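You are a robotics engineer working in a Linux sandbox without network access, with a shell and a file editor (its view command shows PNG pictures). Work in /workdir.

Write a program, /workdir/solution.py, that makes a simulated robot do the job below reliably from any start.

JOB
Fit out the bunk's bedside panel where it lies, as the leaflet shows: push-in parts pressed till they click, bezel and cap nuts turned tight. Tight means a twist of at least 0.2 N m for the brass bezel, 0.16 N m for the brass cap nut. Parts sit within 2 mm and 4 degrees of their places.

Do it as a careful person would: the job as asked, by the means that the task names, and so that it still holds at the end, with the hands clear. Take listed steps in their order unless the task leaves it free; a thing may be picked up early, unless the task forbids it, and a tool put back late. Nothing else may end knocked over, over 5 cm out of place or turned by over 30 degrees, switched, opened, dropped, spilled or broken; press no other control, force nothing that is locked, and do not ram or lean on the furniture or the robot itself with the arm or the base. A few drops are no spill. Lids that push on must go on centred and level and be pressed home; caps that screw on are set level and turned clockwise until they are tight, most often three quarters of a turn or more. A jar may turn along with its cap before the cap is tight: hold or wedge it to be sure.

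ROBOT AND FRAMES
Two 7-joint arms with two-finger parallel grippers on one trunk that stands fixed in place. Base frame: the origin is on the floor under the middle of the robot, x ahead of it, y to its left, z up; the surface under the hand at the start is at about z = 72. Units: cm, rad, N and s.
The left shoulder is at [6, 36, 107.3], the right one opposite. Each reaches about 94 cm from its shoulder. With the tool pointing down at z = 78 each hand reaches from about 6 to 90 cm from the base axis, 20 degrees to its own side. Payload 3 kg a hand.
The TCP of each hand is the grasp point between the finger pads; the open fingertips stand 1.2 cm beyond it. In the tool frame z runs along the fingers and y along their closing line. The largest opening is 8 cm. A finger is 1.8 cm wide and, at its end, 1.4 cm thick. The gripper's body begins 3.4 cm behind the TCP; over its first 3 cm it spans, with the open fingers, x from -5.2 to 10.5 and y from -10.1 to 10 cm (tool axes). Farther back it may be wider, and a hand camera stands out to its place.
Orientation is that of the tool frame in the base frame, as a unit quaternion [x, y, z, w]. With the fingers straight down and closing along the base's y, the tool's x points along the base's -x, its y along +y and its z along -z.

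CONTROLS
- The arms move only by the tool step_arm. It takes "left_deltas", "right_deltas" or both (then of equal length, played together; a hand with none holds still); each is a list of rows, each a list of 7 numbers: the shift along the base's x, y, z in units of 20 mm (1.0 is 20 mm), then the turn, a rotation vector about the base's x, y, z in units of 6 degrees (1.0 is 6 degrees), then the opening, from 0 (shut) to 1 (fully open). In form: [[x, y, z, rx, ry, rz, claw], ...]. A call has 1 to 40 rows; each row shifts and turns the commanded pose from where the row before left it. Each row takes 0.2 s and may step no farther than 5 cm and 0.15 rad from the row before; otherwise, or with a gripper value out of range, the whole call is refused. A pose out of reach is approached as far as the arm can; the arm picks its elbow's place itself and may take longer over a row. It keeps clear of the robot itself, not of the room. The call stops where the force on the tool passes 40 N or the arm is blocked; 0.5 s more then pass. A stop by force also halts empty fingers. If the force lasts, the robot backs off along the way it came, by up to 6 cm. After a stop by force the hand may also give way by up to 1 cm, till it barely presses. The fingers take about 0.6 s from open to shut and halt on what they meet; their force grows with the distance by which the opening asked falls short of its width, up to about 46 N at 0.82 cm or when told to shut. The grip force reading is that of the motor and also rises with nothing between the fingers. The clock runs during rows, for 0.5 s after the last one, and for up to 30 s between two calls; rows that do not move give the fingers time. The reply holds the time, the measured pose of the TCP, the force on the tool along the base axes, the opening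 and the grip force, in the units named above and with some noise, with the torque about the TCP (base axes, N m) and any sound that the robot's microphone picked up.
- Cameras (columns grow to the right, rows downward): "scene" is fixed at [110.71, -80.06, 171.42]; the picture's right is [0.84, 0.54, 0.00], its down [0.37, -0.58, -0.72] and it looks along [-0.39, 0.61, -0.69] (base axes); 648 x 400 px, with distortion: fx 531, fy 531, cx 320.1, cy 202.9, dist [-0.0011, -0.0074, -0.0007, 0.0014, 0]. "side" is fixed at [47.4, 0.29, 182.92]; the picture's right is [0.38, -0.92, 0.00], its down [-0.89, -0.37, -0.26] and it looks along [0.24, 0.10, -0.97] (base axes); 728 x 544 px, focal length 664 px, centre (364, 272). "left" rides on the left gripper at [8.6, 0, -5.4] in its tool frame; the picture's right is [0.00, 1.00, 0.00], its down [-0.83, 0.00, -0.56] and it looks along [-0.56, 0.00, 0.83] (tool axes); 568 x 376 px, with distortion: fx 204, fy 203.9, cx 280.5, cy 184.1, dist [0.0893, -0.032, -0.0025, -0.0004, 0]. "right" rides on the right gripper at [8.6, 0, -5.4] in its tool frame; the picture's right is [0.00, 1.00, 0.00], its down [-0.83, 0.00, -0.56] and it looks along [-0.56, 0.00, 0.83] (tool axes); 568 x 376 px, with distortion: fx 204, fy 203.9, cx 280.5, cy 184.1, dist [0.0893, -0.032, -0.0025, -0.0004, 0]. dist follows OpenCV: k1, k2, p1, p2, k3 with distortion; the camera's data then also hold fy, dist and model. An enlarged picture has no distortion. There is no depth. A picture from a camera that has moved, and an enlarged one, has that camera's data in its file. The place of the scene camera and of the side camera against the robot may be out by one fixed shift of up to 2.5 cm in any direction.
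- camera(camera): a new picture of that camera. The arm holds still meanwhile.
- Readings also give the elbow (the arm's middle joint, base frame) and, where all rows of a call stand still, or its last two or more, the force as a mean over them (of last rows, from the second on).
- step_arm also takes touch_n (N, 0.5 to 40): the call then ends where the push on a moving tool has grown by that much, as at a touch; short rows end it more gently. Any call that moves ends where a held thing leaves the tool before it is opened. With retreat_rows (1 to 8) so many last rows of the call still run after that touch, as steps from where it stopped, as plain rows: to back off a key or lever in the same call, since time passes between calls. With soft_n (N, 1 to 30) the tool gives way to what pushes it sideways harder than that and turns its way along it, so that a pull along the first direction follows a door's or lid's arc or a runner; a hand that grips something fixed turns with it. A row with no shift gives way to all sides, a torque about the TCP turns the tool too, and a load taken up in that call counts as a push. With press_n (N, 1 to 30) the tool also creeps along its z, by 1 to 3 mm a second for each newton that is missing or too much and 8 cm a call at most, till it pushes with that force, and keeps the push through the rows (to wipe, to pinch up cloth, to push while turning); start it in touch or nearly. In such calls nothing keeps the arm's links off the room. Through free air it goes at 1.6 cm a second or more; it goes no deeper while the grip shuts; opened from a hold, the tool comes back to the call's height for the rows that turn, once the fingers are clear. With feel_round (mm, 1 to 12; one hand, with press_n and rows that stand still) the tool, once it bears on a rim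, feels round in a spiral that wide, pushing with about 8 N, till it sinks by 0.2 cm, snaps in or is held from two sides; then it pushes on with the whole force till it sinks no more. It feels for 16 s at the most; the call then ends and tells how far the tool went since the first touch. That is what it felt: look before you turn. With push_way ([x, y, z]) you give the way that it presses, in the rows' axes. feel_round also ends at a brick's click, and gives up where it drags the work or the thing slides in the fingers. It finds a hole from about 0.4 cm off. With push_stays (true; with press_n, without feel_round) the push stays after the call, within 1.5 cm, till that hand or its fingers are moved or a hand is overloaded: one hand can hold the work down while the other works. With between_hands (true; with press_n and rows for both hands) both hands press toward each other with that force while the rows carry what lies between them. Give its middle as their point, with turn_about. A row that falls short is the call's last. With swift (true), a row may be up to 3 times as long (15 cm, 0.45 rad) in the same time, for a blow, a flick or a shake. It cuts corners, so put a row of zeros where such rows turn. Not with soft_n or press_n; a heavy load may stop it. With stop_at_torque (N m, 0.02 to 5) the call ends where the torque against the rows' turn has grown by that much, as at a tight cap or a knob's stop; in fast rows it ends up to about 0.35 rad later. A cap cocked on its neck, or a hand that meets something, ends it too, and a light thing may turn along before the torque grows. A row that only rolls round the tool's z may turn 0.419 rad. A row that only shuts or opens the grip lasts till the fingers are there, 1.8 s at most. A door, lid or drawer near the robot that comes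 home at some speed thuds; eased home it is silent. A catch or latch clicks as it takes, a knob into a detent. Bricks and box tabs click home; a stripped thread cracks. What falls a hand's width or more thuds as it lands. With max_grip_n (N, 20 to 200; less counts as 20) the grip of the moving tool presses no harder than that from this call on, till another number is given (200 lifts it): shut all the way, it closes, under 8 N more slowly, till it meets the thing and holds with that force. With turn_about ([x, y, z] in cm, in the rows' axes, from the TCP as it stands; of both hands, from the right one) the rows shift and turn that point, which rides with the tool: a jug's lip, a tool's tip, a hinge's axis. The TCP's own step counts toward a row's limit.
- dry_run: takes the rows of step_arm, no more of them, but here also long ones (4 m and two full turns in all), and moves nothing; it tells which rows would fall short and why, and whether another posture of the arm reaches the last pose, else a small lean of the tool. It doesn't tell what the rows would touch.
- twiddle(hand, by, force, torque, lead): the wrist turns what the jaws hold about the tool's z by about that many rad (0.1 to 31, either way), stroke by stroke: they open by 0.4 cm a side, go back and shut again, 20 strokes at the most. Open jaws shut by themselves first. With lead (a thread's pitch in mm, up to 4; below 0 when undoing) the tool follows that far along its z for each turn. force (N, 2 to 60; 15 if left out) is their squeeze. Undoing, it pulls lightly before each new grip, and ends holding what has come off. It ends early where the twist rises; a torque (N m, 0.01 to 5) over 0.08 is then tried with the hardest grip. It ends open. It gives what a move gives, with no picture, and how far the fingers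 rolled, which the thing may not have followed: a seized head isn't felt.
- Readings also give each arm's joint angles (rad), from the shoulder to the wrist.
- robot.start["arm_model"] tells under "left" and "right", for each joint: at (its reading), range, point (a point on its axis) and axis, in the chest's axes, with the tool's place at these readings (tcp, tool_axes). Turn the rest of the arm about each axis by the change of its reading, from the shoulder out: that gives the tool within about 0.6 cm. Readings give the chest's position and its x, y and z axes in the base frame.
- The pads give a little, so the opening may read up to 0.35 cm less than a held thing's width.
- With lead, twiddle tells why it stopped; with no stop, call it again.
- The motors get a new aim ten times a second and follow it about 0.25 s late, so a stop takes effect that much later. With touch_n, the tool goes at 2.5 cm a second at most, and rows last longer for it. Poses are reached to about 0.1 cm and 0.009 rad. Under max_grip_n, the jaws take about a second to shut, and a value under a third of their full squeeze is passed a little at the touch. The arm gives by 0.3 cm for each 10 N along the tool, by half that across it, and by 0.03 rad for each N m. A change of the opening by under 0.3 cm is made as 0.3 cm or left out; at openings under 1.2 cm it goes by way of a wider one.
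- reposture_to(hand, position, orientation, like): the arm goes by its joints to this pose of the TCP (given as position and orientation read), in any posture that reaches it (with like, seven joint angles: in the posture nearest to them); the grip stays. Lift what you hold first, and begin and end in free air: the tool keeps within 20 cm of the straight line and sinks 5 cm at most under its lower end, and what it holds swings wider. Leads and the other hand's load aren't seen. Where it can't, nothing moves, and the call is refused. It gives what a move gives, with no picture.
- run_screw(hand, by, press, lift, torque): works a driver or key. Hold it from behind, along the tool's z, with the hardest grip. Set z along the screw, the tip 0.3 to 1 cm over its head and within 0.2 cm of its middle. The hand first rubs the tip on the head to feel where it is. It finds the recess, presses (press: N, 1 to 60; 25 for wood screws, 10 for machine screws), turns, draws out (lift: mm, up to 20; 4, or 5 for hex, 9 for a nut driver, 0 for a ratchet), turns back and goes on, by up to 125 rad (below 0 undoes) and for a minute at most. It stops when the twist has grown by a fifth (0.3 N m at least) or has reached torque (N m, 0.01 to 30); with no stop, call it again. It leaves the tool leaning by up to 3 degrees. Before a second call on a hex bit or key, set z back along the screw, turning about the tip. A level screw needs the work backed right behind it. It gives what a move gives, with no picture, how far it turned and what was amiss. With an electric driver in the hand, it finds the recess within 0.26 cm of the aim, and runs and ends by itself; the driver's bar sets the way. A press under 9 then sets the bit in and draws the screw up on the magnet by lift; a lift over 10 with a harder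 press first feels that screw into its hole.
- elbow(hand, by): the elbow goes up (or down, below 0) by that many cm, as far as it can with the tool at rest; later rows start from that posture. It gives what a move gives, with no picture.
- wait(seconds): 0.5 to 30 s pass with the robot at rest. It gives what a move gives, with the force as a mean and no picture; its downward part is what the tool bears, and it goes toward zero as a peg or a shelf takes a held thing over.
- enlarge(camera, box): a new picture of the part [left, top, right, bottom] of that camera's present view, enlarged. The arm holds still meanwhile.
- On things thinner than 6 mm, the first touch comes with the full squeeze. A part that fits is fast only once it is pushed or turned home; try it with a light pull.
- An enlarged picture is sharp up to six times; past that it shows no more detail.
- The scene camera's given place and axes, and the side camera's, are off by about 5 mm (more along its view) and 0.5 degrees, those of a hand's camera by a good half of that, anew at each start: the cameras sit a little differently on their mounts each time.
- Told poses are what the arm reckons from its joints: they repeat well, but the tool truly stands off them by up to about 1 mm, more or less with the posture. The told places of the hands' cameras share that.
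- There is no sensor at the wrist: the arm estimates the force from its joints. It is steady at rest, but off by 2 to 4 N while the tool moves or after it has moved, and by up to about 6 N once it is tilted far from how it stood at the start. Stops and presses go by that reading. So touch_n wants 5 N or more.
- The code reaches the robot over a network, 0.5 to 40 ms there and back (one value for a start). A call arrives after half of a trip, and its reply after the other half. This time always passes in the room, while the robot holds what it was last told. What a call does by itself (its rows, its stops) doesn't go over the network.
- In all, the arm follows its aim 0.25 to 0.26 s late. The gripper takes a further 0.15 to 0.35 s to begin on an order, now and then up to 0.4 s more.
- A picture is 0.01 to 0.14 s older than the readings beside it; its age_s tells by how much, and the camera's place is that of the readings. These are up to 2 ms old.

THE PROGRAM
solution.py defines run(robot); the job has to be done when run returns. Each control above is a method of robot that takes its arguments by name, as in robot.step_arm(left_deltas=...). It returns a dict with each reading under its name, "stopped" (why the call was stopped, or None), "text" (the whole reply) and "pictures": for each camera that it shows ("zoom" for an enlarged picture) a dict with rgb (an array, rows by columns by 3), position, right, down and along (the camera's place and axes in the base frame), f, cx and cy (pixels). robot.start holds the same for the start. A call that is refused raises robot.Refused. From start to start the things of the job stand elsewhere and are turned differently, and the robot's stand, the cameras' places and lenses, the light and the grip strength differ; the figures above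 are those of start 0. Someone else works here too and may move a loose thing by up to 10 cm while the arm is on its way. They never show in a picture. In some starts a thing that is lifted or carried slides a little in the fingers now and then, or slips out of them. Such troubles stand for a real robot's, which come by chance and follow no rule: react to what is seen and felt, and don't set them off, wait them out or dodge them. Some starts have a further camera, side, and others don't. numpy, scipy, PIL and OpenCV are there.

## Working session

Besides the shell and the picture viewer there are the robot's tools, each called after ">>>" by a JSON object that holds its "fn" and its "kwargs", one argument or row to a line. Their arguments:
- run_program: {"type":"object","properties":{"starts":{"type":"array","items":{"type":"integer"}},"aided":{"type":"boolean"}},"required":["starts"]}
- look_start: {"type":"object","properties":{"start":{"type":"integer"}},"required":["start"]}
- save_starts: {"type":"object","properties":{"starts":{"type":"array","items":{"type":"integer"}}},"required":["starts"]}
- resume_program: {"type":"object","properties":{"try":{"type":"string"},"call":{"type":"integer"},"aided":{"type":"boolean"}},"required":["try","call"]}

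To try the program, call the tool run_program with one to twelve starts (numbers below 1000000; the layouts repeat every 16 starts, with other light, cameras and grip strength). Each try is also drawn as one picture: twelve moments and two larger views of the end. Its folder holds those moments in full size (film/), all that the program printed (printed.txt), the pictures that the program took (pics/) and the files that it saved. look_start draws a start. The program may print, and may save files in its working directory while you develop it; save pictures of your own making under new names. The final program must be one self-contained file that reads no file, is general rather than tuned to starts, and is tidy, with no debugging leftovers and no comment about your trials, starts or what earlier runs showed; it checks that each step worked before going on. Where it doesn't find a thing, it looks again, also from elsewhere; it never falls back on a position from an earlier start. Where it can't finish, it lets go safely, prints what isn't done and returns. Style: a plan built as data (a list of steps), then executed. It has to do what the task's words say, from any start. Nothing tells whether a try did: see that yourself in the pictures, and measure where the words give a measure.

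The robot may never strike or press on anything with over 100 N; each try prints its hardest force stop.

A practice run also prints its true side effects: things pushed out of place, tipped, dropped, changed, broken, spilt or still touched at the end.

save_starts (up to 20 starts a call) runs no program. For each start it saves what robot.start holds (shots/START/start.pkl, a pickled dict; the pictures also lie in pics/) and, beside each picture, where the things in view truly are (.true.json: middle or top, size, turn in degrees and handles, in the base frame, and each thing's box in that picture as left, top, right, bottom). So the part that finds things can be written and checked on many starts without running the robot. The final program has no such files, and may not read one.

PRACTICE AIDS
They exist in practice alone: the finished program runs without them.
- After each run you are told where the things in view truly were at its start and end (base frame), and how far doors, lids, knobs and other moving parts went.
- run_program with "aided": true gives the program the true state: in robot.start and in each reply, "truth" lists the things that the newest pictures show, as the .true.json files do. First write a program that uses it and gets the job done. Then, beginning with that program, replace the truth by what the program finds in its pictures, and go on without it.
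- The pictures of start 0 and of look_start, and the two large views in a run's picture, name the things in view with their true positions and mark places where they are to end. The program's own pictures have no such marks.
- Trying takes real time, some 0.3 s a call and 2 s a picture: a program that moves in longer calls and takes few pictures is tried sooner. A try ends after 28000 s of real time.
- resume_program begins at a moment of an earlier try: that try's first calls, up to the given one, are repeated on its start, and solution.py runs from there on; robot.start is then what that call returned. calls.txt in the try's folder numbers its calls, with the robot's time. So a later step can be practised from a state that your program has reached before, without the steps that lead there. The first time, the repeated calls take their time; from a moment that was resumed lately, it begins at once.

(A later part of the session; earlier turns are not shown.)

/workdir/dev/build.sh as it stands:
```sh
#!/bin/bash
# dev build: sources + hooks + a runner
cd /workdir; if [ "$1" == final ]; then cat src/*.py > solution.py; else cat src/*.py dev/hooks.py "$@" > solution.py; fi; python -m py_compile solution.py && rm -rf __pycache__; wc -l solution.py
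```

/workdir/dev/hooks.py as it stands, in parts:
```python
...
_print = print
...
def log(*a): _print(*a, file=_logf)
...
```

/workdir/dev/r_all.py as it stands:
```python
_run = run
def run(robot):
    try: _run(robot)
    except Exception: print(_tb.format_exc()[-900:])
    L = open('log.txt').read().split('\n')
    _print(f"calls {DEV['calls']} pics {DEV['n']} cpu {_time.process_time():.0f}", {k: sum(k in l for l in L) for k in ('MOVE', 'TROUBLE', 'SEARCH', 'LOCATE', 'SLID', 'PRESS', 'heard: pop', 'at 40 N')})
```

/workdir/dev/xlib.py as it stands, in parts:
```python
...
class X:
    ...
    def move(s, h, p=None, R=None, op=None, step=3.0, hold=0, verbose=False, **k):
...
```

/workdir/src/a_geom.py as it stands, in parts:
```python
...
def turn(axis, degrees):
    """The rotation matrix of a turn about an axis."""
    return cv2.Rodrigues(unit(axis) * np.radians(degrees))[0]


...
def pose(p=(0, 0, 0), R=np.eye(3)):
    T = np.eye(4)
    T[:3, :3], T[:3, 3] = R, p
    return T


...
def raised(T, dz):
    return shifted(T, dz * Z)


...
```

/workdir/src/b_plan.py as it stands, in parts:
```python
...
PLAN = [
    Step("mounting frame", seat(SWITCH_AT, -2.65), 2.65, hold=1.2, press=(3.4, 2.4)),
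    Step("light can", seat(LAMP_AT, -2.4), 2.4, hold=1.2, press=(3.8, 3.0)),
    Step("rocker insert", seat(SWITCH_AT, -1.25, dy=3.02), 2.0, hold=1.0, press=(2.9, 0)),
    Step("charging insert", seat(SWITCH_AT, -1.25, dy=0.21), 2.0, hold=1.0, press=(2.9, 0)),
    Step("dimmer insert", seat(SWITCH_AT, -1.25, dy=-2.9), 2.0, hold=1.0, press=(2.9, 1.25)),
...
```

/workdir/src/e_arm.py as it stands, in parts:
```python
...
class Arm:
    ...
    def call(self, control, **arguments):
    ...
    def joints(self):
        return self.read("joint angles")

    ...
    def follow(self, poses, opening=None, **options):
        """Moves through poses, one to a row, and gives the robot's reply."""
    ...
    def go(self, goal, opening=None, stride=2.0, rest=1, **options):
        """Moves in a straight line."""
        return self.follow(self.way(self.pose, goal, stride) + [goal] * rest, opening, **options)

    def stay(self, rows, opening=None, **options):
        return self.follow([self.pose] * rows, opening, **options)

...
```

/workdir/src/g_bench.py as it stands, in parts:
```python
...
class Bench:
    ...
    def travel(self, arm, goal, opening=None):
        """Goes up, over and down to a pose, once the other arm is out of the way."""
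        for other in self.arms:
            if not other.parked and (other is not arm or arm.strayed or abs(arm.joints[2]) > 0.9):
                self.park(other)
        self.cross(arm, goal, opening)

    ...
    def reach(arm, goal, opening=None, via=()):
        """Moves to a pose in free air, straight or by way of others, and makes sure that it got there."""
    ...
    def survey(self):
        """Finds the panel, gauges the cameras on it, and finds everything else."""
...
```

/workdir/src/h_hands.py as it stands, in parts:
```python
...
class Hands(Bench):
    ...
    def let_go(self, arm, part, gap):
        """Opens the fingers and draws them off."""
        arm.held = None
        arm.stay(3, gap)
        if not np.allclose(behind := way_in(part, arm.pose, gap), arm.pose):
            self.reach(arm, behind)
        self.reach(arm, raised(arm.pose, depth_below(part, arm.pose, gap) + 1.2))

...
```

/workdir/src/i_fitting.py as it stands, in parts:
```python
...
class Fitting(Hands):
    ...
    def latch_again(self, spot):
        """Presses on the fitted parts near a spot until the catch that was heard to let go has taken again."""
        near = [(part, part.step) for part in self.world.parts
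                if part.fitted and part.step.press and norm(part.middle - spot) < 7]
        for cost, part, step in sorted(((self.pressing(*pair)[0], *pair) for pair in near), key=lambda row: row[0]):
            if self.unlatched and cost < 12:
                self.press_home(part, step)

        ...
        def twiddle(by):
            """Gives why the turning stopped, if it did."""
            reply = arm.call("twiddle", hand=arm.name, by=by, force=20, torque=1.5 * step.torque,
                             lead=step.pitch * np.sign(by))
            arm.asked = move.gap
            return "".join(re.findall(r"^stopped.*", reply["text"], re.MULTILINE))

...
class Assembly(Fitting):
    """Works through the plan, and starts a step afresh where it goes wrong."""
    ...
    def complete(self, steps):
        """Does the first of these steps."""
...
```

```bash
cd /workdir; for s in 150 151 160; do echo "--- $s"; awk '/^=== STEP 9/{p=1} /^=== STEP 10/{p=0} p' runs/054_start$s/log.txt | grep -E "twid|heard|FITTED|PRESS|entered" | sed -E 's/np.float64//; s/0000000000000004//' | cut -c1-420; done
```

```text
--- 150
      entered [ 4.92 10.65  0.87] tilt0.2 room True home [76.88 -2.96 77.27] y104.8 t0.2 r-0.1
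   #461 877s r twid0 {'hand': 'right', 'by': 31, 'force': 20, 'torque': 0.3, 'lead': (2.0)} -> [76.88 -3.05 77.7 ] y-75.5 t0.0 r0.2 w5.72 F[-0.1 -1.6 -0.2] M[0.15 0.04 0.1 ] heard: pop|fingers rolled: 6.283|strokes: 3|stopped: it has come off its thread and is still held
   #462 945s r twid0 {'hand': 'right', 'by': 31, 'force': 20, 'torque': 0.3, 'lead': (2.0)} -> [76.93 -3.09 77.55] y66.3 t0.1 r-0.1 w7.28 F[-0.2 -0.7 -0.1] M[ 0.01 -0.21  0.11] heard: snap|fingers rolled: 12.811|strokes: 7|stopped: the twist at the wrist rose to the torque asked for
FITTED True
--- 151
      entered [ 4.89 10.43  0.76] tilt0.3 room True home [76.93 17.   77.18] y-105.0 t0.3 r-0.1
   #432 860s l twid0 {'hand': 'left', 'by': 31, 'force': 20, 'torque': 0.3, 'lead': (2.0)} -> [76.86 16.87 77.41] y-124.8 t0.2 r0.4 w5.71 F[-2.2  1.4 -0.7] M[-0.03 -0.18  0.11] heard: pop|fingers rolled: 12.915|strokes: 6|stopped: it has come off its thread and is still held
   #433 925s l twid0 {'hand': 'left', 'by': 31, 'force': 20, 'torque': 0.3, 'lead': (2.0)} -> [76.89 16.82 77.59] y134.1 t0.5 r-0.5 w7.24 F[-1.4 -0.7 -1. ] M[ 0.15 -0.12 -0.02] fingers rolled: 17.453|strokes: 7
PRESS opal lens
   #440 942s l step21 {'press_n': 25, 'push_way': [0, 0, -1], 'soft_n': 6} -> [77.17 17.05 79.26] y-90.2 t0.1 r0.2 w0.00 F[-4.8  3.2 24.7] M[-0.17 -0.09  0.18] heard: snap
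   #445 976s l twid0 {'hand': 'left', 'by': 31, 'force': 20, 'torque': 0.3, 'lead': (2.0)} -> [76.93 16.91 77.42] y-158.7 t-0.2 r0.0 w7.10 F[-0.5 -0.7 -1.5] M[-0.09 -0.04  0.07] fingers rolled: 4.398|strokes: 4|stopped: the twist at the wrist rose to the torque asked for
FITTED True
--- 160
   #505 1065s l step8 {'touch_n': 8} -> [76.94 16.93 77.63] y-135.0 t0.3 r-0.2 w5.80 F[0.1 0.8 1.9] M[0.01 0.03 0.14] heard: pop|stopped in row 8 (left hand): TOUCH; 
      entered [ 4.96 10.44  0.78] tilt0.2 room True home [76.87 16.92 77.15] y-135.1 t0.2 r-0.1
   #507 1130s l twid0 {'hand': 'left', 'by': 31, 'force': 20, 'torque': 0.3, 'lead': (2.0)} -> [76.89 16.95 77.44] y134.0 t0.5 r-0.5 w7.30 F[-0.5  3.   2.3] M[-0.22  0.04  0.06] heard: snap|fingers rolled: 17.279|strokes: 7
   #508 1156s l twid0 {'hand': 'left', 'by': 31, 'force': 20, 'torque': 0.3, 'lead': (2.0)} -> [76.92 16.88 77.46] y-145.6 t-0.8 r0.2 w7.36 F[0.7 1.  0.2] M[-0.06  0.05  0.06] fingers rolled: 2.356|strokes: 3|stopped: the twist at the wrist rose to the torque asked for
FITTED True
```

```bash
cd /workdir; cat > dev/sounds.sh <<'E'
#!/bin/bash
# sounds.sh run starts... : the catches heard in each step (s = snap, P = pop, T = torque stop)
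r=$1; shift
for s in "$@"; do printf "%s " $s; awk '/^=== STEP/{printf " %s:", $3} {n=gsub(/snap/,"&"); if (/heard:/) {t=$0; sub(/.*heard:/,"",t); sub(/\|.*/,"",t); gsub(/snap/,"s",t); gsub(/pop/,"P",t); gsub(/[ ,]/,"",t); printf "%s", t}} /rose to the torque/{printf "T"}' runs/${r}_start$s/log.txt; echo; done
E
chmod +x dev/sounds.sh; dev/sounds.sh 054 $(seq 150 161)
cat > dev/ends.py <<'E'
import sys,glob
from PIL import Image, ImageDraw
run=sys.argv[1]; starts=sys.argv[2:]
W,H=480,300; cols=4
S=Image.new('RGB',(W*cols,H*((len(starts)+cols-1)//cols)))
for i,s in enumerate(starts):
    im=Image.open(sorted(glob.glob(f'/workdir/runs/{run}_start{s}/film/*.png'))[-1]).convert('RGB')
    import numpy as np, cv2
    a=np.asarray(im).astype(int); m=((a[...,0]>190)&(a[...,1]>160)&(a[...,0]-a[...,2]>45)).astype(np.uint8)
    n,lab,st,c=cv2.connectedComponentsWithStats(cv2.morphologyEx(m,cv2.MORPH_OPEN,np.ones((7,7),np.uint8)))
    x,y=c[1+st[1:,4].argmax()]
    im=im.crop((int(x-128),int(y-85),int(x+128),int(y+75))).resize((W,H),Image.LANCZOS); ImageDraw.Draw(im).text((3,3),s,fill='yellow'); S.paste(im,(i%cols*W,i//cols*H))
S.save('/tmp/a.png')
E
python dev/ends.py 054 $(seq 150 161)
```

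```text
150  0:s 1:s 2:s 3:s 4:s 5:s 6:s 7: 8:s 9:PsT 10:s 11:s 12: 13: 14:T 15:T 16:s 17:s
151  0:s 1:s 2:s 3:s 4:s 5:s 6:s 7: 8:s 9:PsT 10:s 11:s 12: 13: 14:T 15:T 16:s 17:s
152  0:s 1:s 2:s 3:s 4:s 5:s 6:s 7: 8:s 9:PsT 10:s 11:s 12: 13: 14:T 15:T 16:s 17:s
153  0:s 1:s 2:s 3:s 4:s 5:s 6:s 7: 8:s 9:PsT 10:s 11:s 12: 13: 14:T 15:T 16:s 17:s
154  0:s 1:s 2:s 3:s 4:s 5:s 6:s 7: 8:s 9:T 10:s 11:s 12: 13: 14:T 15:T 16:s 17:s
155  0:s 1:s 2:s 3:s 4:s 5:s 6:s 7: 8:s 9:T 10:s 11:s 12: 13: 14:T 15:T 16:s 17:s
156  0:s 1:s 2:s 3:s 4:s 5:s 6:s 7: 8:s 9:PsT 10:s 11:s 12: 13: 14:T 15:T 16:s 17:s
157  0:s 1:s 2:s 3:s 4:s 5:s 6:s 7: 8:s 9:PsT 10:s 11:s 12: 13: 14:T 15:T 16:s 17:s
158  0:s 1:s 2:s 3:s 4:s 5:s 6:s 7: 8:s 9:PsT 10:s 11:s 12: 13: 14:T 15:T 16:s 17:s
159  0:s 1:s 2:s 3:s 4:s 5:s 6:s 7: 8:s 9:PsT 10:s 11:s 12: 13: 14:T 15:T 16:s 17:s
160  0:s 1:s 2:s 3:s 4:s 5:s 6:s 7: 8:s 9:PsT 10:s 11:s 12: 13: 14:T 15:T 16:s 17:s
161  0:s 1:s 2:s 3:s 4:s 5:s 6:s 7: 8:s 9:PsT 10:s 11:s 12: 13: 14:T 15:T 16:s 17:sTraceback (most recent call last):
  File "/workdir/dev/ends.py", line 11, in <module>
    x,y=c[1+st[1:,4].argmax()]
            ~~~~~~~~~~~~~~~^^
ValueError: attempt to get argmax of an empty sequence
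```

View /tmp/a.png

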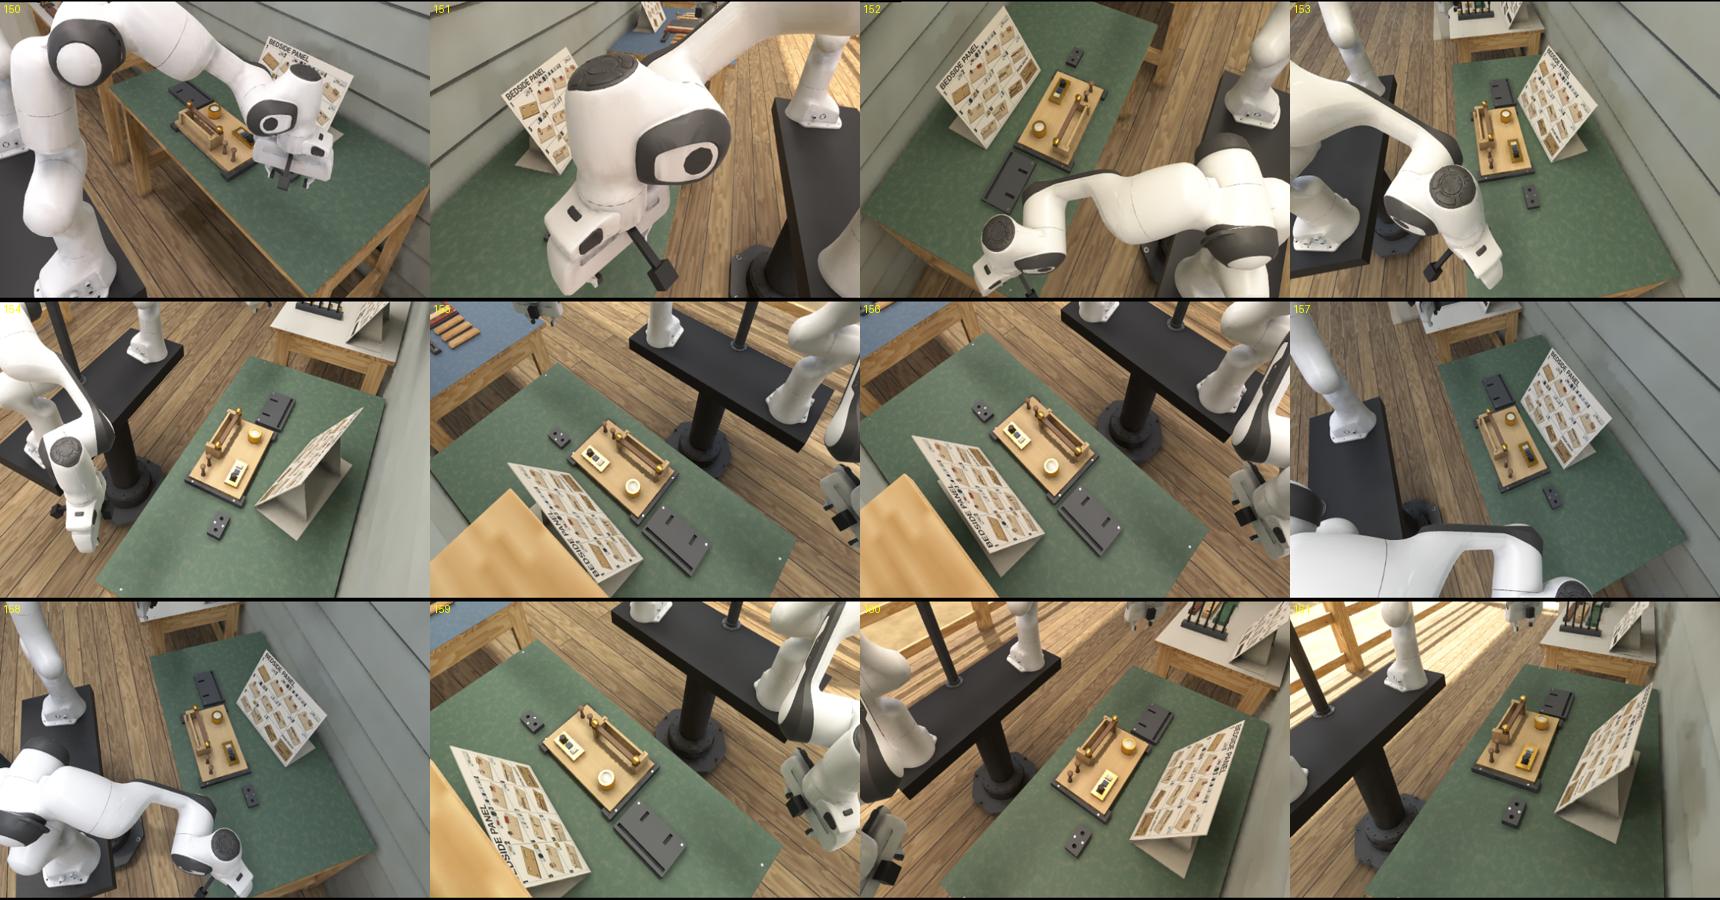

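```bash
cd /workdir; grep -n "twiddle" runs/054_start150/calls.txt | head -3; sed -n '/^=== STEP 9/,/^=== STEP 10/p' runs/054_start150/log.txt | tail -22 | cut -c1-175; grep -nE '"(light can|lamp module|opal lens|brass bezel)"' -A5 src/b_parts.py | cut -c1-150; grep -nE 'can|lamp|lens|bezel|nut' src/b_plan.py
```

```text
461:461 877.3 s twiddle
462:462 945.2 s twiddle
609:609 1239.8 s twiddle
      fit ['brass bezel'] views[115] shift[0.01 0.   0.  ] turn[ 0.   0.1 -0. ] q0.89 len1681 
      fit ['brass bezel'] views[115] shift[0.02 0.   0.  ] turn[ 0.01  0.14 -0.  ] q0.89 len1682 
      fit ['panel', 'mounting frame'] views[115] shift[-0.01  0.    0.  ] turn[ 0.    0.   -0.02] q0.79 len1287 
   #458 856s r step2  -> [76.86 -2.97 79.96] y104.5 t0.3 r-0.4 w5.75 F[-0.8 -0.9 -0.6] M[ 0.06 -0.21  0.19] 
   #459 858s r step8 {'touch_n': 8} -> [76.89 -2.95 77.84] y104.6 t0.3 r-0.2 w5.72 F[ 0.4 -1.5  1.2] M[ 0.16 -0.24  0.05] stopped in row 8 (right hand): TOUCH; 
      entered [ 4.92 10.65  0.87] tilt0.2 room True home [76.88 -2.96 77.27] y104.8 t0.2 r-0.1
   #460 859s r step2 {'max_grip_n': 200} -> [76.89 -2.95 77.84] y104.6 t0.3 r-0.0 w5.72 F[ 0.1 -1.4  1. ] M[ 0.19 -0.32  0.07] 
   #461 877s r twid0 {'hand': 'right', 'by': 31, 'force': 20, 'torque': 0.30000000000000004, 'lead': np.float64(2.0)} -> [76.88 -3.05 77.7 ] y-75.5 t0.0 r0.2 w5.72 F[-0.1 -1.6
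   #462 945s r twid0 {'hand': 'right', 'by': 31, 'force': 20, 'torque': 0.30000000000000004, 'lead': np.float64(2.0)} -> [76.93 -3.09 77.55] y66.3 t0.1 r-0.1 w7.28 F[-0.2 -0.7
      let go at [ 5.  10.5  0.3] tilt0.0
   #463 947s r step3  -> [76.93 -3.09 77.55] y66.3 t0.1 r-0.1 w6.78 F[-0.3 -0.6 -0.1] M[-0.01 -0.23  0.12] 
   #464 948s r step3  -> [76.91 -3.03 80.82] y66.3 t0.2 r-0.1 w6.78 F[-0.1 -0.6 -1.2] M[ 0.   -0.13  0.31] 
   #465 949s r step2  -> [76.94 -3.1  82.79] y66.3 t0.1 r-0.1 w6.78 F[-1.  -1.1  0.4] M[-0.04 -0.11  0.17] 
   #466 950s r step2  -> [76.94 -3.1  82.79] y66.3 t0.1 r-0.1 w7.97 F[-0.9 -1.   0.5] M[-0.04 -0.11  0.17] 
   #467 v116 r zoom2.8 
      fit ['panel', 'mounting frame'] views[116] shift[0.03 0.03 0.  ] turn[ 0.    0.   -0.13] q0.96 len859 
      fit ['brass bezel'] views[116] shift[-0.02 -0.    0.04] turn[ 0.01 -0.04  0.  ] q0.93 len1702 
      fit ['brass bezel'] views[116] shift[-0.03 -0.01  0.05] turn[0.   0.03 0.  ] q0.93 len1703 
      seated True [ 5.  10.5  0.3] tilt0.0 [False, True]
FITTED True
STATE s10 after call 467
=== STEP 10 left ledge bracket cpu194
90:    "light can": turned(
91-        Shape(disc(2.18, 0, 0.12, top=2.3), disc(2.3, 0.12, 2.4), disc(2.85, 2.4, 2.7), disc(2.3, 2.7, 3.8),
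92-              disc(2.12, 2.0, 3.7, cut=True, creases=False), disc(2.12, 3.7, 3.8, cut=True)),
93-        "black", [1.4, 1.9, 2.5, 3.0, 3.5, 3.8, 4.1], [Z, -Z, (1, 0, 0.24)]),
94:    "lamp module": turned(
95-        Shape(*lathe((0, 1.88), (0.12, 2.0), (2.66, 2.0), (2.78, 1.88)), disc(1.6, 2.78, 2.805), disc(0.68, 2.805, 2.83)),
96-        "metal", [-0.2, 0.6, 1.4, 2.0, 2.6, 3.1], [Z, -Z, X]),
97:    "opal lens": turned(
98-        Shape(disc(2.3, 0, 1.11), disc(2.3, 1.11, 1.3, top=0.8, creases=False), disc(2.12, 0, 0.8, cut=True)),
99-        "white", [-0.6, -0.3, 0.55, 1.4, 1.55, 1.7], [Z, -Z, X]),
100:    "brass bezel": turned(
101-        Shape(disc(2.9, 0, 2.62), disc(2.9, 2.62, 2.97, top=2.7), disc(2.45, 0, 2.7, cut=True),
102-              disc(1.89, 2.7, 2.97, cut=True)),
103-        "brass", [0.4, 1.2, 1.8, 2.3], [Z, -Z, X]),
104-    "dimmer knob": turned(
105-        Shape(disc(1.1, 0, 1.37), disc(1.1, 1.37, 1.57, top=0.98), disc(0.3, 0, 1.0, cut=True), spacing=0.1),
13:    press: tuple = None  # its height where fingertips can press it home, and their opening for that
24:    Step("light can", seat(LAMP_AT, -2.4), 2.4, hold=1.2, press=(3.8, 3.0)),
28:    Step("lamp module", seat(LAMP_AT, -0.4), 1.8, hold=1.0, press=(2.8, 0)),
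30:    Step("opal lens", seat(LAMP_AT, 1.6), 0.8, "lay", hold=0.4, press=(1.3, 0)),
32:    Step("brass bezel", seat(LAMP_AT, 0.3), 2.4, "screw", hold=2.1, torque=0.2, pitch=2.0),
37:    Step("brass cap nut", seat(MORTISES_AT[0], 6.0, dx=2.0), 1.0, "screw", hold=0.27, torque=0.16, pitch=1.0),
38:    Step("brass cap nut", seat(MORTISES_AT[1], 6.0, dx=2.0), 1.0, "screw", hold=0.27, torque=0.16, pitch=1.0),
```

```bash
cd /workdir; for f in runs/0[3-5]*/log.txt; do awk -v f=$f '/^=== STEP 9/{p=1} /^=== STEP 10/{p=0} p&&/entered/{e=$0; sub(/.*entered/,"",e); sub(/room.*/,"",e)} p&&/heard: pop/{k=($0~/twid/)?"twid":"step"; r=$0; if (k=="twid"){sub(/.*rolled: /,"",r); sub(/\|.*/,"",r)} else r=""; s=s" "k r} END{if(e!="") print f, e, s}' $f; done | sed 's/runs\///; s/\/log.txt//' | awk '{print}' | column -t | cut -c1-100 | tail -62
```

```text
bash: column: command not found
```

```bash
cd /workdir; for f in runs/0[3-5]*/log.txt; do awk -v f=$f '/^=== STEP 9/{p=1} /^=== STEP 10/{p=0} p&&/entered/{e=$0; sub(/.*entered/,"",e); sub(/tilt.*/,"",e)} p&&/heard: pop/{k=($0~/twid/)?"tw":"step"; r=$0; if (k=="tw"){sub(/.*rolled: /,"",r); sub(/\|.*/,"",r)} else r=""; s=s" "k r} END{if(e!="") print f, e, s}' $f; done | sed 's/runs\///; s/\/log.txt//; s/_start/:/' | tr -s ' ' | paste - - | tail -34
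cat > dev/r_pop.py <<'E'
def run(robot):
    def say(tag, r):
        t = {t['name']: t for t in robot.enlarge(camera='right', box=[0, 0, 568, 376]).get('truth', [])}
        h = [l for l in r['text'].split('\n') if l.startswith(('heard', 'stopped', 'fingers'))]
        _print(tag, r['right_position'], r['right_contact_force'], [(t[n]['centre'], t[n]['tilt'], round(t[n]['yaw'])) for n in ('light can', 'lamp module', 'opal lens', 'brass bezel') if n in t], h)
        return r
    say('start', robot.wait(seconds=0.5))
    for i in range(14):
        say('tw', robot.twiddle(hand='right', by=1.5, force=20, torque=0.3, lead=2.0))
E
dev/build.sh dev/r_pop.py
```

```text
030:19 [ 4.9 10.49 0.79] tw5.585	030:21 [ 4.95 10.41 0.77] tw0.017
030:26 [ 4.92 10.4 0.76] tw1.047	030:29 [ 4.96 10.53 0.75] 
030:33 [ 4.91 10.46 0.79] tw15.952	030:42 [ 4.9 10.58 0.78] 
030:45 [ 4.96 10.46 0.77] tw14.678	031:3 [ 4.97 10.44 0.76] 
031:31 [ 5.03 10.43 0.79] tw6.912	031:9 [ 4.96 10.49 0.82] tw13.963
033:25 [ 4.94 10.48 0.71] 	033:33 [ 4.9 10.51 0.79] tw4.276
033:35 [ 4.86 10.49 0.85] tw1.117	033:47 [ 5.08 10.43 0.79] tw0.541
033:52 [ 4.94 10.46 0.81] 	033:54 [ 5.12 10.57 0.72] step
033:56 [ 4.98 10.52 0.76] tw0.716	033:59 [ 4.83 10.44 0.74] tw0.716 tw1.92
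034:48 [ 5.04 10.52 0.78] 	034:50 [ 4.91 10.58 0.69] step
034:53 [ 4.89 10.51 0.69] step tw1.047	034:55 [ 4.87 10.58 0.68] step
034:56 [ 4.94 10.53 0.77] tw3.648	034:58 [ 4.94 10.43 0.76] tw15.01
034:60 [ 4.87 10.52 0.76] tw1.047	034:61 [ 4.98 10.5 0.7 ] tw2.618
037:11 [ 4.87 10.41 0.78] 	037:12 [ 5.04 10.43 0.76] step
037:14 [ 4.93 10.43 0.74] tw1.536 tw4.363	037:2 [ 4.87 10.58 0.78] 
037:4 [ 4.79 10.47 0.84] 	037:7 [ 4.99 10.43 0.73] tw1.047
044:110 [ 5.02 10.47 0.87] 	044:112 [ 4.85 10.46 0.79] 
044:113 [ 4.78 10.57 0.8 ] 	044:114 [ 4.97 10.42 0.73] tw11.345
044:115 [ 4.88 10.37 0.89] tw2.321	044:118 [ 4.93 10.46 0.77] tw9.425
044:121 [ 4.93 10.54 0.75] tw0.017	044:124 [ 4.99 10.58 0.79] 
044:126 [ 4.96 10.36 0.81] tw2.339	044:127 [ 4.9 10.33 0.75] tw1.92
044:129 [ 4.88 10.44 0.89] tw16.668	048:140 [ 4.92 10.43 0.67] 
048:142 [ 4.95 10.4 0.7 ] tw1.78	048:143 [ 4.85 10.47 0.8 ] tw2.269
048:144 [ 4.95 10.38 0.73] tw0.541	048:145 [ 5.07 10.6 0.87] tw0.192 tw3.264
048:146 [ 4.92 10.53 0.71] 	048:147 [ 4.95 10.34 0.76] 
048:148 [ 4.76 10.5 0.82] 	048:149 [ 4.88 10.49 0.72] step
054:150 [ 4.92 10.65 0.87] tw6.283	054:151 [ 4.89 10.43 0.76] tw12.915
054:152 [ 4.99 10.4 0.88] tw3.735	054:153 [ 4.95 10.43 0.8 ] tw6.702
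054:154 [ 4.91 10.43 0.79] 	054:155 [ 4.86 10.47 0.78] 
054:156 [ 5. 10.47 0.79] tw2.234	054:157 [ 4.99 10.37 0.8 ] tw1.047
054:158 [ 4.89 10.41 0.78] tw1.937	054:159 [ 4.95 10.35 0.73] tw0.541
054:160 [ 4.96 10.44 0.78] step	054:161 [ 4.99 10.5 0.73] tw0.017
2530 solution.py
```

>>> {"fn": "resume_program", "kwargs": {
  "try": "054_start150",
  "call": 460,
  "aided": true
}}

```text
start 150: the program ran to its end; ended at 1085 s after 30 calls; force stops 0; side effects: none; picture: runs/055_start150/film.png
truly, at the start (base frame, cm): opal lens middle [64.3, 16.3, 72.6], turned 153.0 degrees; ledge board middle [83.4, 18.5, 74.9], turned -90.0 degrees; book bar middle [55.2, -10.4, 72.5], turned -86.0 degrees; light can middle [54.2, 8.3, 73.9], turned -56.0 degrees; lamp module middle [65.6, 29.3, 73.4], turned -40.0 degrees; brass bezel middle [57.7, 27.6, 73.5], turned -98.0 degrees; mounting frame middle [63.1, -41.9, 73.7], turned -68.0 degrees; rocker insert middle [89.5, -56.0, 72.8], turned -111.0 degrees; charging insert middle [56.0, -42.2, 73.0], turned 77.0 degrees; dimmer insert middle [86.6, -25.6, 73.2], turned 62.0 degrees; switch cover middle [72.7, -43.8, 72.6], turned -100.0 degrees; dimmer knob middle [56.3, -49.0, 72.8], turned -178.0 degrees; left ledge bracket middle [75.9, 23.5, 76.7], turned -90.0 degrees; brass cap nut middle [89.0, -41.0, 72.9], turned -131.0 degrees; right ledge bracket middle [75.9, 13.5, 76.7], turned -90.0 degrees; brass cap nut middle [60.8, -66.4, 72.9], turned -38.0 degrees
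truly, at the end (base frame, cm): opal lens middle [76.9, -3.1, 77.4], turned -47.0 degrees; ledge board middle [83.4, 18.5, 74.9], turned -90.0 degrees; book bar middle [55.2, -10.4, 72.5], turned -86.0 degrees; light can middle [77.0, -3.1, 74.6], turned -12.0 degrees; lamp module middle [77.0, -3.1, 76.1], turned 34.0 degrees; brass bezel middle [77.0, -3.1, 76.9], turned -127.0 degrees; mounting frame middle [77.4, -22.6, 74.2], turned -90.0 degrees; rocker insert middle [77.4, -19.6, 75.4], turned -90.0 degrees; charging insert middle [77.4, -22.4, 75.4], turned -90.0 degrees; dimmer insert middle [77.4, -25.5, 75.9], turned -90.0 degrees; switch cover middle [77.4, -22.6, 75.7], turned -90.0 degrees; dimmer knob middle [77.4, -25.5, 77.6], turned -148.0 degrees; left ledge bracket middle [75.9, 23.5, 76.7], turned -90.0 degrees; brass cap nut middle [89.0, -41.0, 72.9], turned -131.0 degrees; right ledge bracket middle [75.9, 13.5, 76.7], turned -90.0 degrees; brass cap nut middle [60.8, -66.4, 72.9], turned -38.0 degrees
0, 76.1], 0, 34), ([76.9, -3.0, 77.4], 0, -47), ([76.9, -3.0, 77.3], 0, 61)] ['fingers rolled: 1.501']
tw [76.92, -3.12, 77.75] [-0.4, -0.2, -0.9] [([76.9, -3.1, 74.6], 0, -12), ([76.9, -3.1, 76.1], 0, 34), ([76.9, -3.1, 77.4], 0, -47), ([76.9, -3.1, 77.3], 0, -24)] ['fingers rolled: 1.501']
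tw [76.92, -3.16, 77.71] [-0.3, -1.1, 0.5] [([76.9, -3.1, 74.6], 0, -12), ([76.9, -3.1, 76.1], 0, 34), ([76.9, -3.1, 77.4], 0, -47), ([76.9, -3.1, 77.2], 0, -110)] ['fingers rolled: 1.501']
tw [76.93, -3.14, 77.72] [-0.2, -1.3, -0.7] [([76.9, -3.1, 74.6], 0, -12), ([76.9, -3.1, 76.1], 0, 34), ([76.9, -3.1, 77.4], 0, -47), ([76.9, -3.1, 77.2], 0, 164)] ['fingers rolled: 1.501']
tw [76.91, -3.14, 77.67] [0.6, -0.6, -0.2] [([76.9, -3.1, 74.6], 0, -12), ([76.9, -3.1, 76.1], 0, 34), ([76.9, -3.1, 77.4], 0, -47), ([76.9, -3.1, 77.2], 0, 79)] ['fingers rolled: 1.501']
tw [76.92, -3.23, 77.66] [-0.4, -1.4, -1.1] [([76.9, -3.1, 74.6], 0, -12), ([76.9, -3.1, 76.1], 0, 34), ([76.9, -3.1, 77.4], 0, -47), ([76.9, -3.1, 77.1], 0, -7)] ['fingers rolled: 1.501']
tw [76.91, -3.12, 77.65] [-1.3, -1.0, 0.0] [([76.9, -3.1, 74.6], 0, -12), ([76.9, -3.1, 76.1], 0, 34), ([76.9, -3.1, 77.4], 0, -47), ([76.9, -3.1, 77.1], 0, -91)] ['fingers rolled: 1.501']
tw [76.89, -3.11, 77.61] [-0.9, -1.3, -0.6] [([76.9, -3.1, 74.6], 0, -12), ([76.9, -3.1, 76.1], 0, 34), ([76.9, -3.1, 77.4], 0, -47), ([76.9, -3.1, 77.0], 0, -176)] ['fingers rolled: 1.501']
tw [76.87, -3.1, 77.6] [-0.1, -0.4, -0.3] [([76.9, -3.1, 74.6], 0, -12), ([76.9, -3.1, 76.1], 0, 34), ([76.9, -3.1, 77.4], 0, -47), ([76.9, -3.1, 77.0], 0, 98)] ['fingers rolled: 1.501']
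tw [76.9, -3.13, 77.56] [0.0, -0.8, 0.0] [([76.9, -3.1, 74.6], 0, -12), ([76.9, -3.1, 76.1], 0, 34), ([76.9, -3.1, 77.4], 0, -47), ([76.9, -3.1, 77.0], 0, 12)] ['fingers rolled: 1.501']
tw [76.86, -3.08, 77.57] [-0.1, -0.7, -1.2] [([76.9, -3.1, 74.6], 0, -12), ([76.9, -3.1, 76.1], 0, 34), ([76.9, -3.1, 77.4], 0, -47), ([76.9, -3.1, 76.9], 0, -74)] ['fingers rolled: 1.501']
tw [76.87, -3.07, 77.58] [0.8, -0.2, -1.9] [([76.9, -3.1, 74.6], 0, -12), ([76.9, -3.1, 76.1], 0, 34), ([76.9, -3.1, 77.4], 0, -47), ([76.9, -3.1, 76.9], 0, -124)] ['fingers rolled: 0.541', 'stopped: the twist at the wrist rose to the torque asked for']
tw [76.82, -3.03, 77.56] [0.0, -0.6, 0.1] [([77.0, -3.1, 74.6], 0, -12), ([77.0, -3.1, 76.1], 0, 34), ([76.9, -3.1, 77.4], 0, -47), ([77.0, -3.1, 76.9], 0, -127)] ['fingers rolled: 0.035', 'stopped: the twist at the wrist rose to the torque asked for']
```

```bash
cd /workdir; head -4 runs/055_start150/printed.txt | cut -c1-250; grep -c pop runs/055_start150/printed.txt; for s in 161 159 160; do grep -n "twiddle" runs/054_start$s/calls.txt | head -1;  sed -n '/^=== STEP 9/,/^=== STEP 10/p' runs/054_start$s/log.txt | grep -B5 -m1 twid | grep -v fit | sed -E "s/np.float64//; s/0000000000000004//; s/\{'hand[^}]*\}//" | cut -c1-190; done
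```

```text
start [76.89, -2.97, 77.82] [0.1, -0.9, 0.9] [([76.9, -3.0, 74.6], 0, -12), ([76.9, -3.0, 76.1], 0, 34), ([76.9, -3.0, 77.4], 0, -47), ([76.9, -3.0, 77.4], 0, -127)] []
tw [76.97, -3.0, 77.78] [-0.8, -1.0, 0.9] [([76.9, -3.0, 74.6], 0, -12), ([76.9, -3.0, 76.1], 0, 34), ([76.9, -3.0, 77.4], 0, -47), ([76.9, -3.0, 77.3], 0, 147)] ['fingers rolled: 1.501']
tw [76.93, -3.11, 77.76] [0.1, -0.6, 0.1] [([76.9, -3.0, 74.6], 0, -12), ([76.9, -3.0, 76.1], 0, 34), ([76.9, -3.0, 77.4], 0, -47), ([76.9, -3.0, 77.3], 0, 61)] ['fingers rolled: 1.501']
tw [76.92, -3.12, 77.75] [-0.4, -0.2, -0.9] [([76.9, -3.1, 74.6], 0, -12), ([76.9, -3.1, 76.1], 0, 34), ([76.9, -3.1, 77.4], 0, -47), ([76.9, -3.1, 77.3], 0, -24)] ['fingers rolled: 1.501']
0
422:422 896.8 s twiddle
   #419 829s l step2  -> [76.85 27.01 79.85] y-104.8 t0.0 r-0.2 w5.63 F[-0.2  0.7  0.9] M[-0.04 -0.3   0.06] 
   #420 831s l step8 {'touch_n': 8} -> [76.92 27.   77.62] y-105.3 t0.0 r-0.2 w5.63 F[ 0.7 -0.9  0.8] M[ 0.2  -0.2   0.04] stopped in row 8 (left hand): TOUCH; 
      entered [ 4.99 10.5   0.73] tilt0.1 room True home [76.89 27.01 77.19] y-105.0 t0.0 r-0.1
   #421 833s l step2 {'max_grip_n': 200} -> [76.91 27.   77.62] y-105.3 t0.0 r-0.2 w5.63 F[ 0.6 -0.7  1.2] M[ 0.21 -0.15  0.06] 
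   #422 897s l twid0  -> [76.93 27.04 77.22] y144.4 t-0.7 r-0.4 w7.10 F[0.6 0.7 0.1] M[ 0.   -0.04  0.04] fingers rolled: 17.628|strokes: 7
512:512 1002.4 s twiddle
   #509 995s l step2  -> [77.02 11.82 79.97] y-44.9 t0.4 r-0.2 w5.62 F[ 1.2 -0.8 -0.8] M[-0.03  0.09  0.15] 
   #510 997s l step8 {'touch_n': 8} -> [77.02 11.8  77.73] y-44.9 t-0.1 r-0.1 w5.62 F[0.7 1.1 0.2] M[-0.12  0.05  0.06] stopped in row 8 (left hand): TOUCH; 
      entered [ 4.95 10.35  0.73] tilt0.3 room True home [77.   11.83 77.3 ] y-45.0 t0.2 r-0.0
   #511 999s l step2 {'max_grip_n': 200} -> [77.02 11.8  77.73] y-44.9 t-0.1 r-0.1 w5.62 F[0.3 1.1 0.4] M[-0.16  0.07  0.08] 
   #512 1002s l twid0  -> [76.98 11.75 77.72] y-76.1 t-0.1 r-0.1 w5.62 F[ 0.8 -0.5 -0.3] M[-0.11  0.01  0.1 ] heard: pop|fingers rolled: 0.541|strokes: 1|stopped: it has come off its thread 
507:507 1130.3 s twiddle
   #504 1063s l step2  -> [76.9  16.95 79.85] y-135.3 t0.0 r0.1 w5.80 F[-0.5  1.8 -1.1] M[-0.15 -0.06  0.13] 
   #505 1065s l step8 {'touch_n': 8} -> [76.94 16.93 77.63] y-135.0 t0.3 r-0.2 w5.80 F[0.1 0.8 1.9] M[0.01 0.03 0.14] heard: pop|stopped in row 8 (left hand): TOUCH; 
      entered [ 4.96 10.44  0.78] tilt0.2 room True home [76.87 16.92 77.15] y-135.1 t0.2 r-0.1
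   #506 1066s l step2 {'max_grip_n': 200} -> [76.94 16.94 77.62] y-135.0 t0.3 r-0.1 w5.80 F[-0.2  0.9  1.8] M[0.   0.06 0.15] 
   #507 1130s l twid0  -> [76.89 16.95 77.44] y134.0 t0.5 r-0.5 w7.30 F[-0.5  3.   2.3] M[-0.22  0.04  0.06] heard: snap|fingers rolled: 17.279|strokes: 7
```

```bash
cd /workdir; sed -n '/    def posture/,/    def follow/p' src/e_arm.py; cat > dev/r_pop.py <<'E'
def exp(self, arm, move, home):
    part, step = arm.held, move.place.step
    tool = home @ arm.grip @ move.grasp
    arm.held, part.pose = None, move.goal
    out = [f"enter:{self.catches.count(False)}"]
    def relatch():
        if self.unlatched:
            self.let_go(arm, part, move.gap); self.latch_again(part.middle)
            self.travel(arm, raised(tool, 0.3), move.gap)
    def tw(by, force, torque=None):
        k = dict(torque=torque) if torque else {}
        r = arm.call('twiddle', hand=arm.name, by=by, force=force, lead=2.0 * np.sign(by), **k); arm.asked = move.gap
        return abs(r['fingers rolled']), 'rose' in r['text']
    def own(left):
        back = np.clip(-1.3 - arm.joints[6], -2.6, 2.6) if 0 else None
        arm.stay(3, move.gap)
        turn_ = lambda a: [arm.pose @ pose(R=turn(Z, t)) for t in np.linspace(0, a, 8)[1:]]
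        arm.follow(turn_(-75), move.gap)
        arm.stay(6, 0.0, max_grip_n=20, soft_n=3)
        arm.follow(turn_(150), 0.0, press_n=8, soft_n=3, push_way=[0, 0, -1])
        arm.stay(4, move.gap)
        arm.follow(turn_(-75), move.gap)
        arm.go(pose(np.r_[arm.pose[:2, 3], tool[2, 3] + 0.3], arm.pose[:3, :3]), max_grip_n=200)
        return np.radians(150), False
    ways = {'f20': lambda left: tw(left, 20), 'f5': lambda left: tw(left, 5), 'short': lambda left: tw(min(1.5, left), 20), 'own': own}
    relatch()
    for i, name in enumerate(['f5', 'own', 'short', 'f20', 'f5']):
        left, before = 10.4, self.catches.count(False)
        if name == 'own': arm.stay(3, move.gap); self.reach(arm, raised(tool, 0.3))
        for _ in range(10):
            if left > 0.3:
                got, rose = ways[name](left); left -= got; relatch()
                if rose: out.append('ROSE'); break
        out.append(f"{name}:{self.catches.count(False) - before}")
        before = self.catches.count(False)
        if i < 4:
            left = 10.4 - left - (1.5 if i == 0 else 0)
            for _ in range(5):
                if left > 0.3: left -= tw(-left, 5)[0]; relatch()
            out.append(f"(undo {self.catches.count(False) - before})")
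    for _ in range(5):
        got, rose = tw(31, 5, 0.3); relatch()
        if rose: break
    out.append(f"tight:{self.catches.count(False) - before} {rose}")
    self.let_go(arm, part, move.gap)
    _print(*out)
Assembly.tighten = exp
def run(robot):
    b = Assembly(robot); b.survey()
    for n in (1, 5, 7, 9): b.complete(PLAN[n:])
E
grep -n "^def pose" -A3 src/a_geom.py; dev/build.sh dev/r_pop.py dev/r_all.py
```

```text
    def posture(self, tools):
        x, z = tools[..., :3, 0], tools[..., :3, 2]
        flange = tools[..., :3, 3] - HAND_LENGTH * z - self.shoulder
        forearm = offset = unit(flange * [1, 1, 0])
        for _ in range(7):
            before, offset = offset, unit(forearm - dot(forearm, z) * z)
            wrist = flange - WRIST_OFFSET * offset
            reach, out = norm(wrist)[..., None], unit(wrist * [1, 1, 0])
            cosine = (FOREARM ** 2 + reach ** 2 - UPPER_ARM ** 2) / (2 * FOREARM * reach)
            slope = np.arcsin(wrist[..., 2:] / reach) - np.arccos(np.clip(cosine, -1, 1)) - FOREARM_BEND
            forearm = np.cos(slope) * out + np.sin(slope) * Z
        level = np.cross(Z, out)
        twist = np.arctan2(dot(z, level), dot(z, np.cross(level, forearm)))
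        roll = -self.side * np.arctan2(dot(x, np.cross(offset, z)), -dot(x, offset))
        roll = np.radians(wrapped(np.degrees(roll - ROLL_MIDDLE)))
        housing = np.stack([self.shoulder + wrist + side * np.cross(offset, z) for side in (-7, 0, 7)], -2)
        bend = np.arctan2(dot(forearm, offset), dot(forearm, z)) * (dot(offset, before) > 0.99)
        return Posture(UPPER_ARM + FOREARM - reach[..., 0], twist[..., 0], bend[..., 0], roll[..., 0], housing)

    def way(self, start, goal, stride=3.5):
        """Poses that lead from one pose to another, with the yaw going the way that the wrist allows."""
        (swing0, yaw0), (swing1, yaw1) = swing_and_yaw(start), swing_and_yaw(goal)
        ends = np.array([start, goal])
        bearings, rolls = heading(ends[:, :3, 3] - self.shoulder), np.degrees(self.posture(ends).roll)
        foreseen = bearings[1] - bearings[0] + self.side * (rolls[1] - rolls[0])
        spin = foreseen + wrapped(yaw1 - yaw0 - foreseen)
        shift, angle = goal[:3, 3] - start[:3, 3], norm(swing1 - swing0) + np.radians(abs(spin))
        rows = int(np.ceil(max(norm(shift) / stride, angle / 0.14, 1)))
        return [pose(start[:3, 3] + t * shift, Rotation.from_rotvec(swing0 + t * (swing1 - swing0)).as_matrix()
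                     @ turn(Z, yaw0 + t * spin) @ DOWN) for t in np.arange(1, rows + 1) / rows]

    def follow(self, poses, opening=None, **options):
42:def pose(p=(0, 0, 0), R=np.eye(3)):
43-    T = np.eye(4)
44-    T[:3, :3], T[:3, 3] = R, p
45-    return T
2577 solution.py
```

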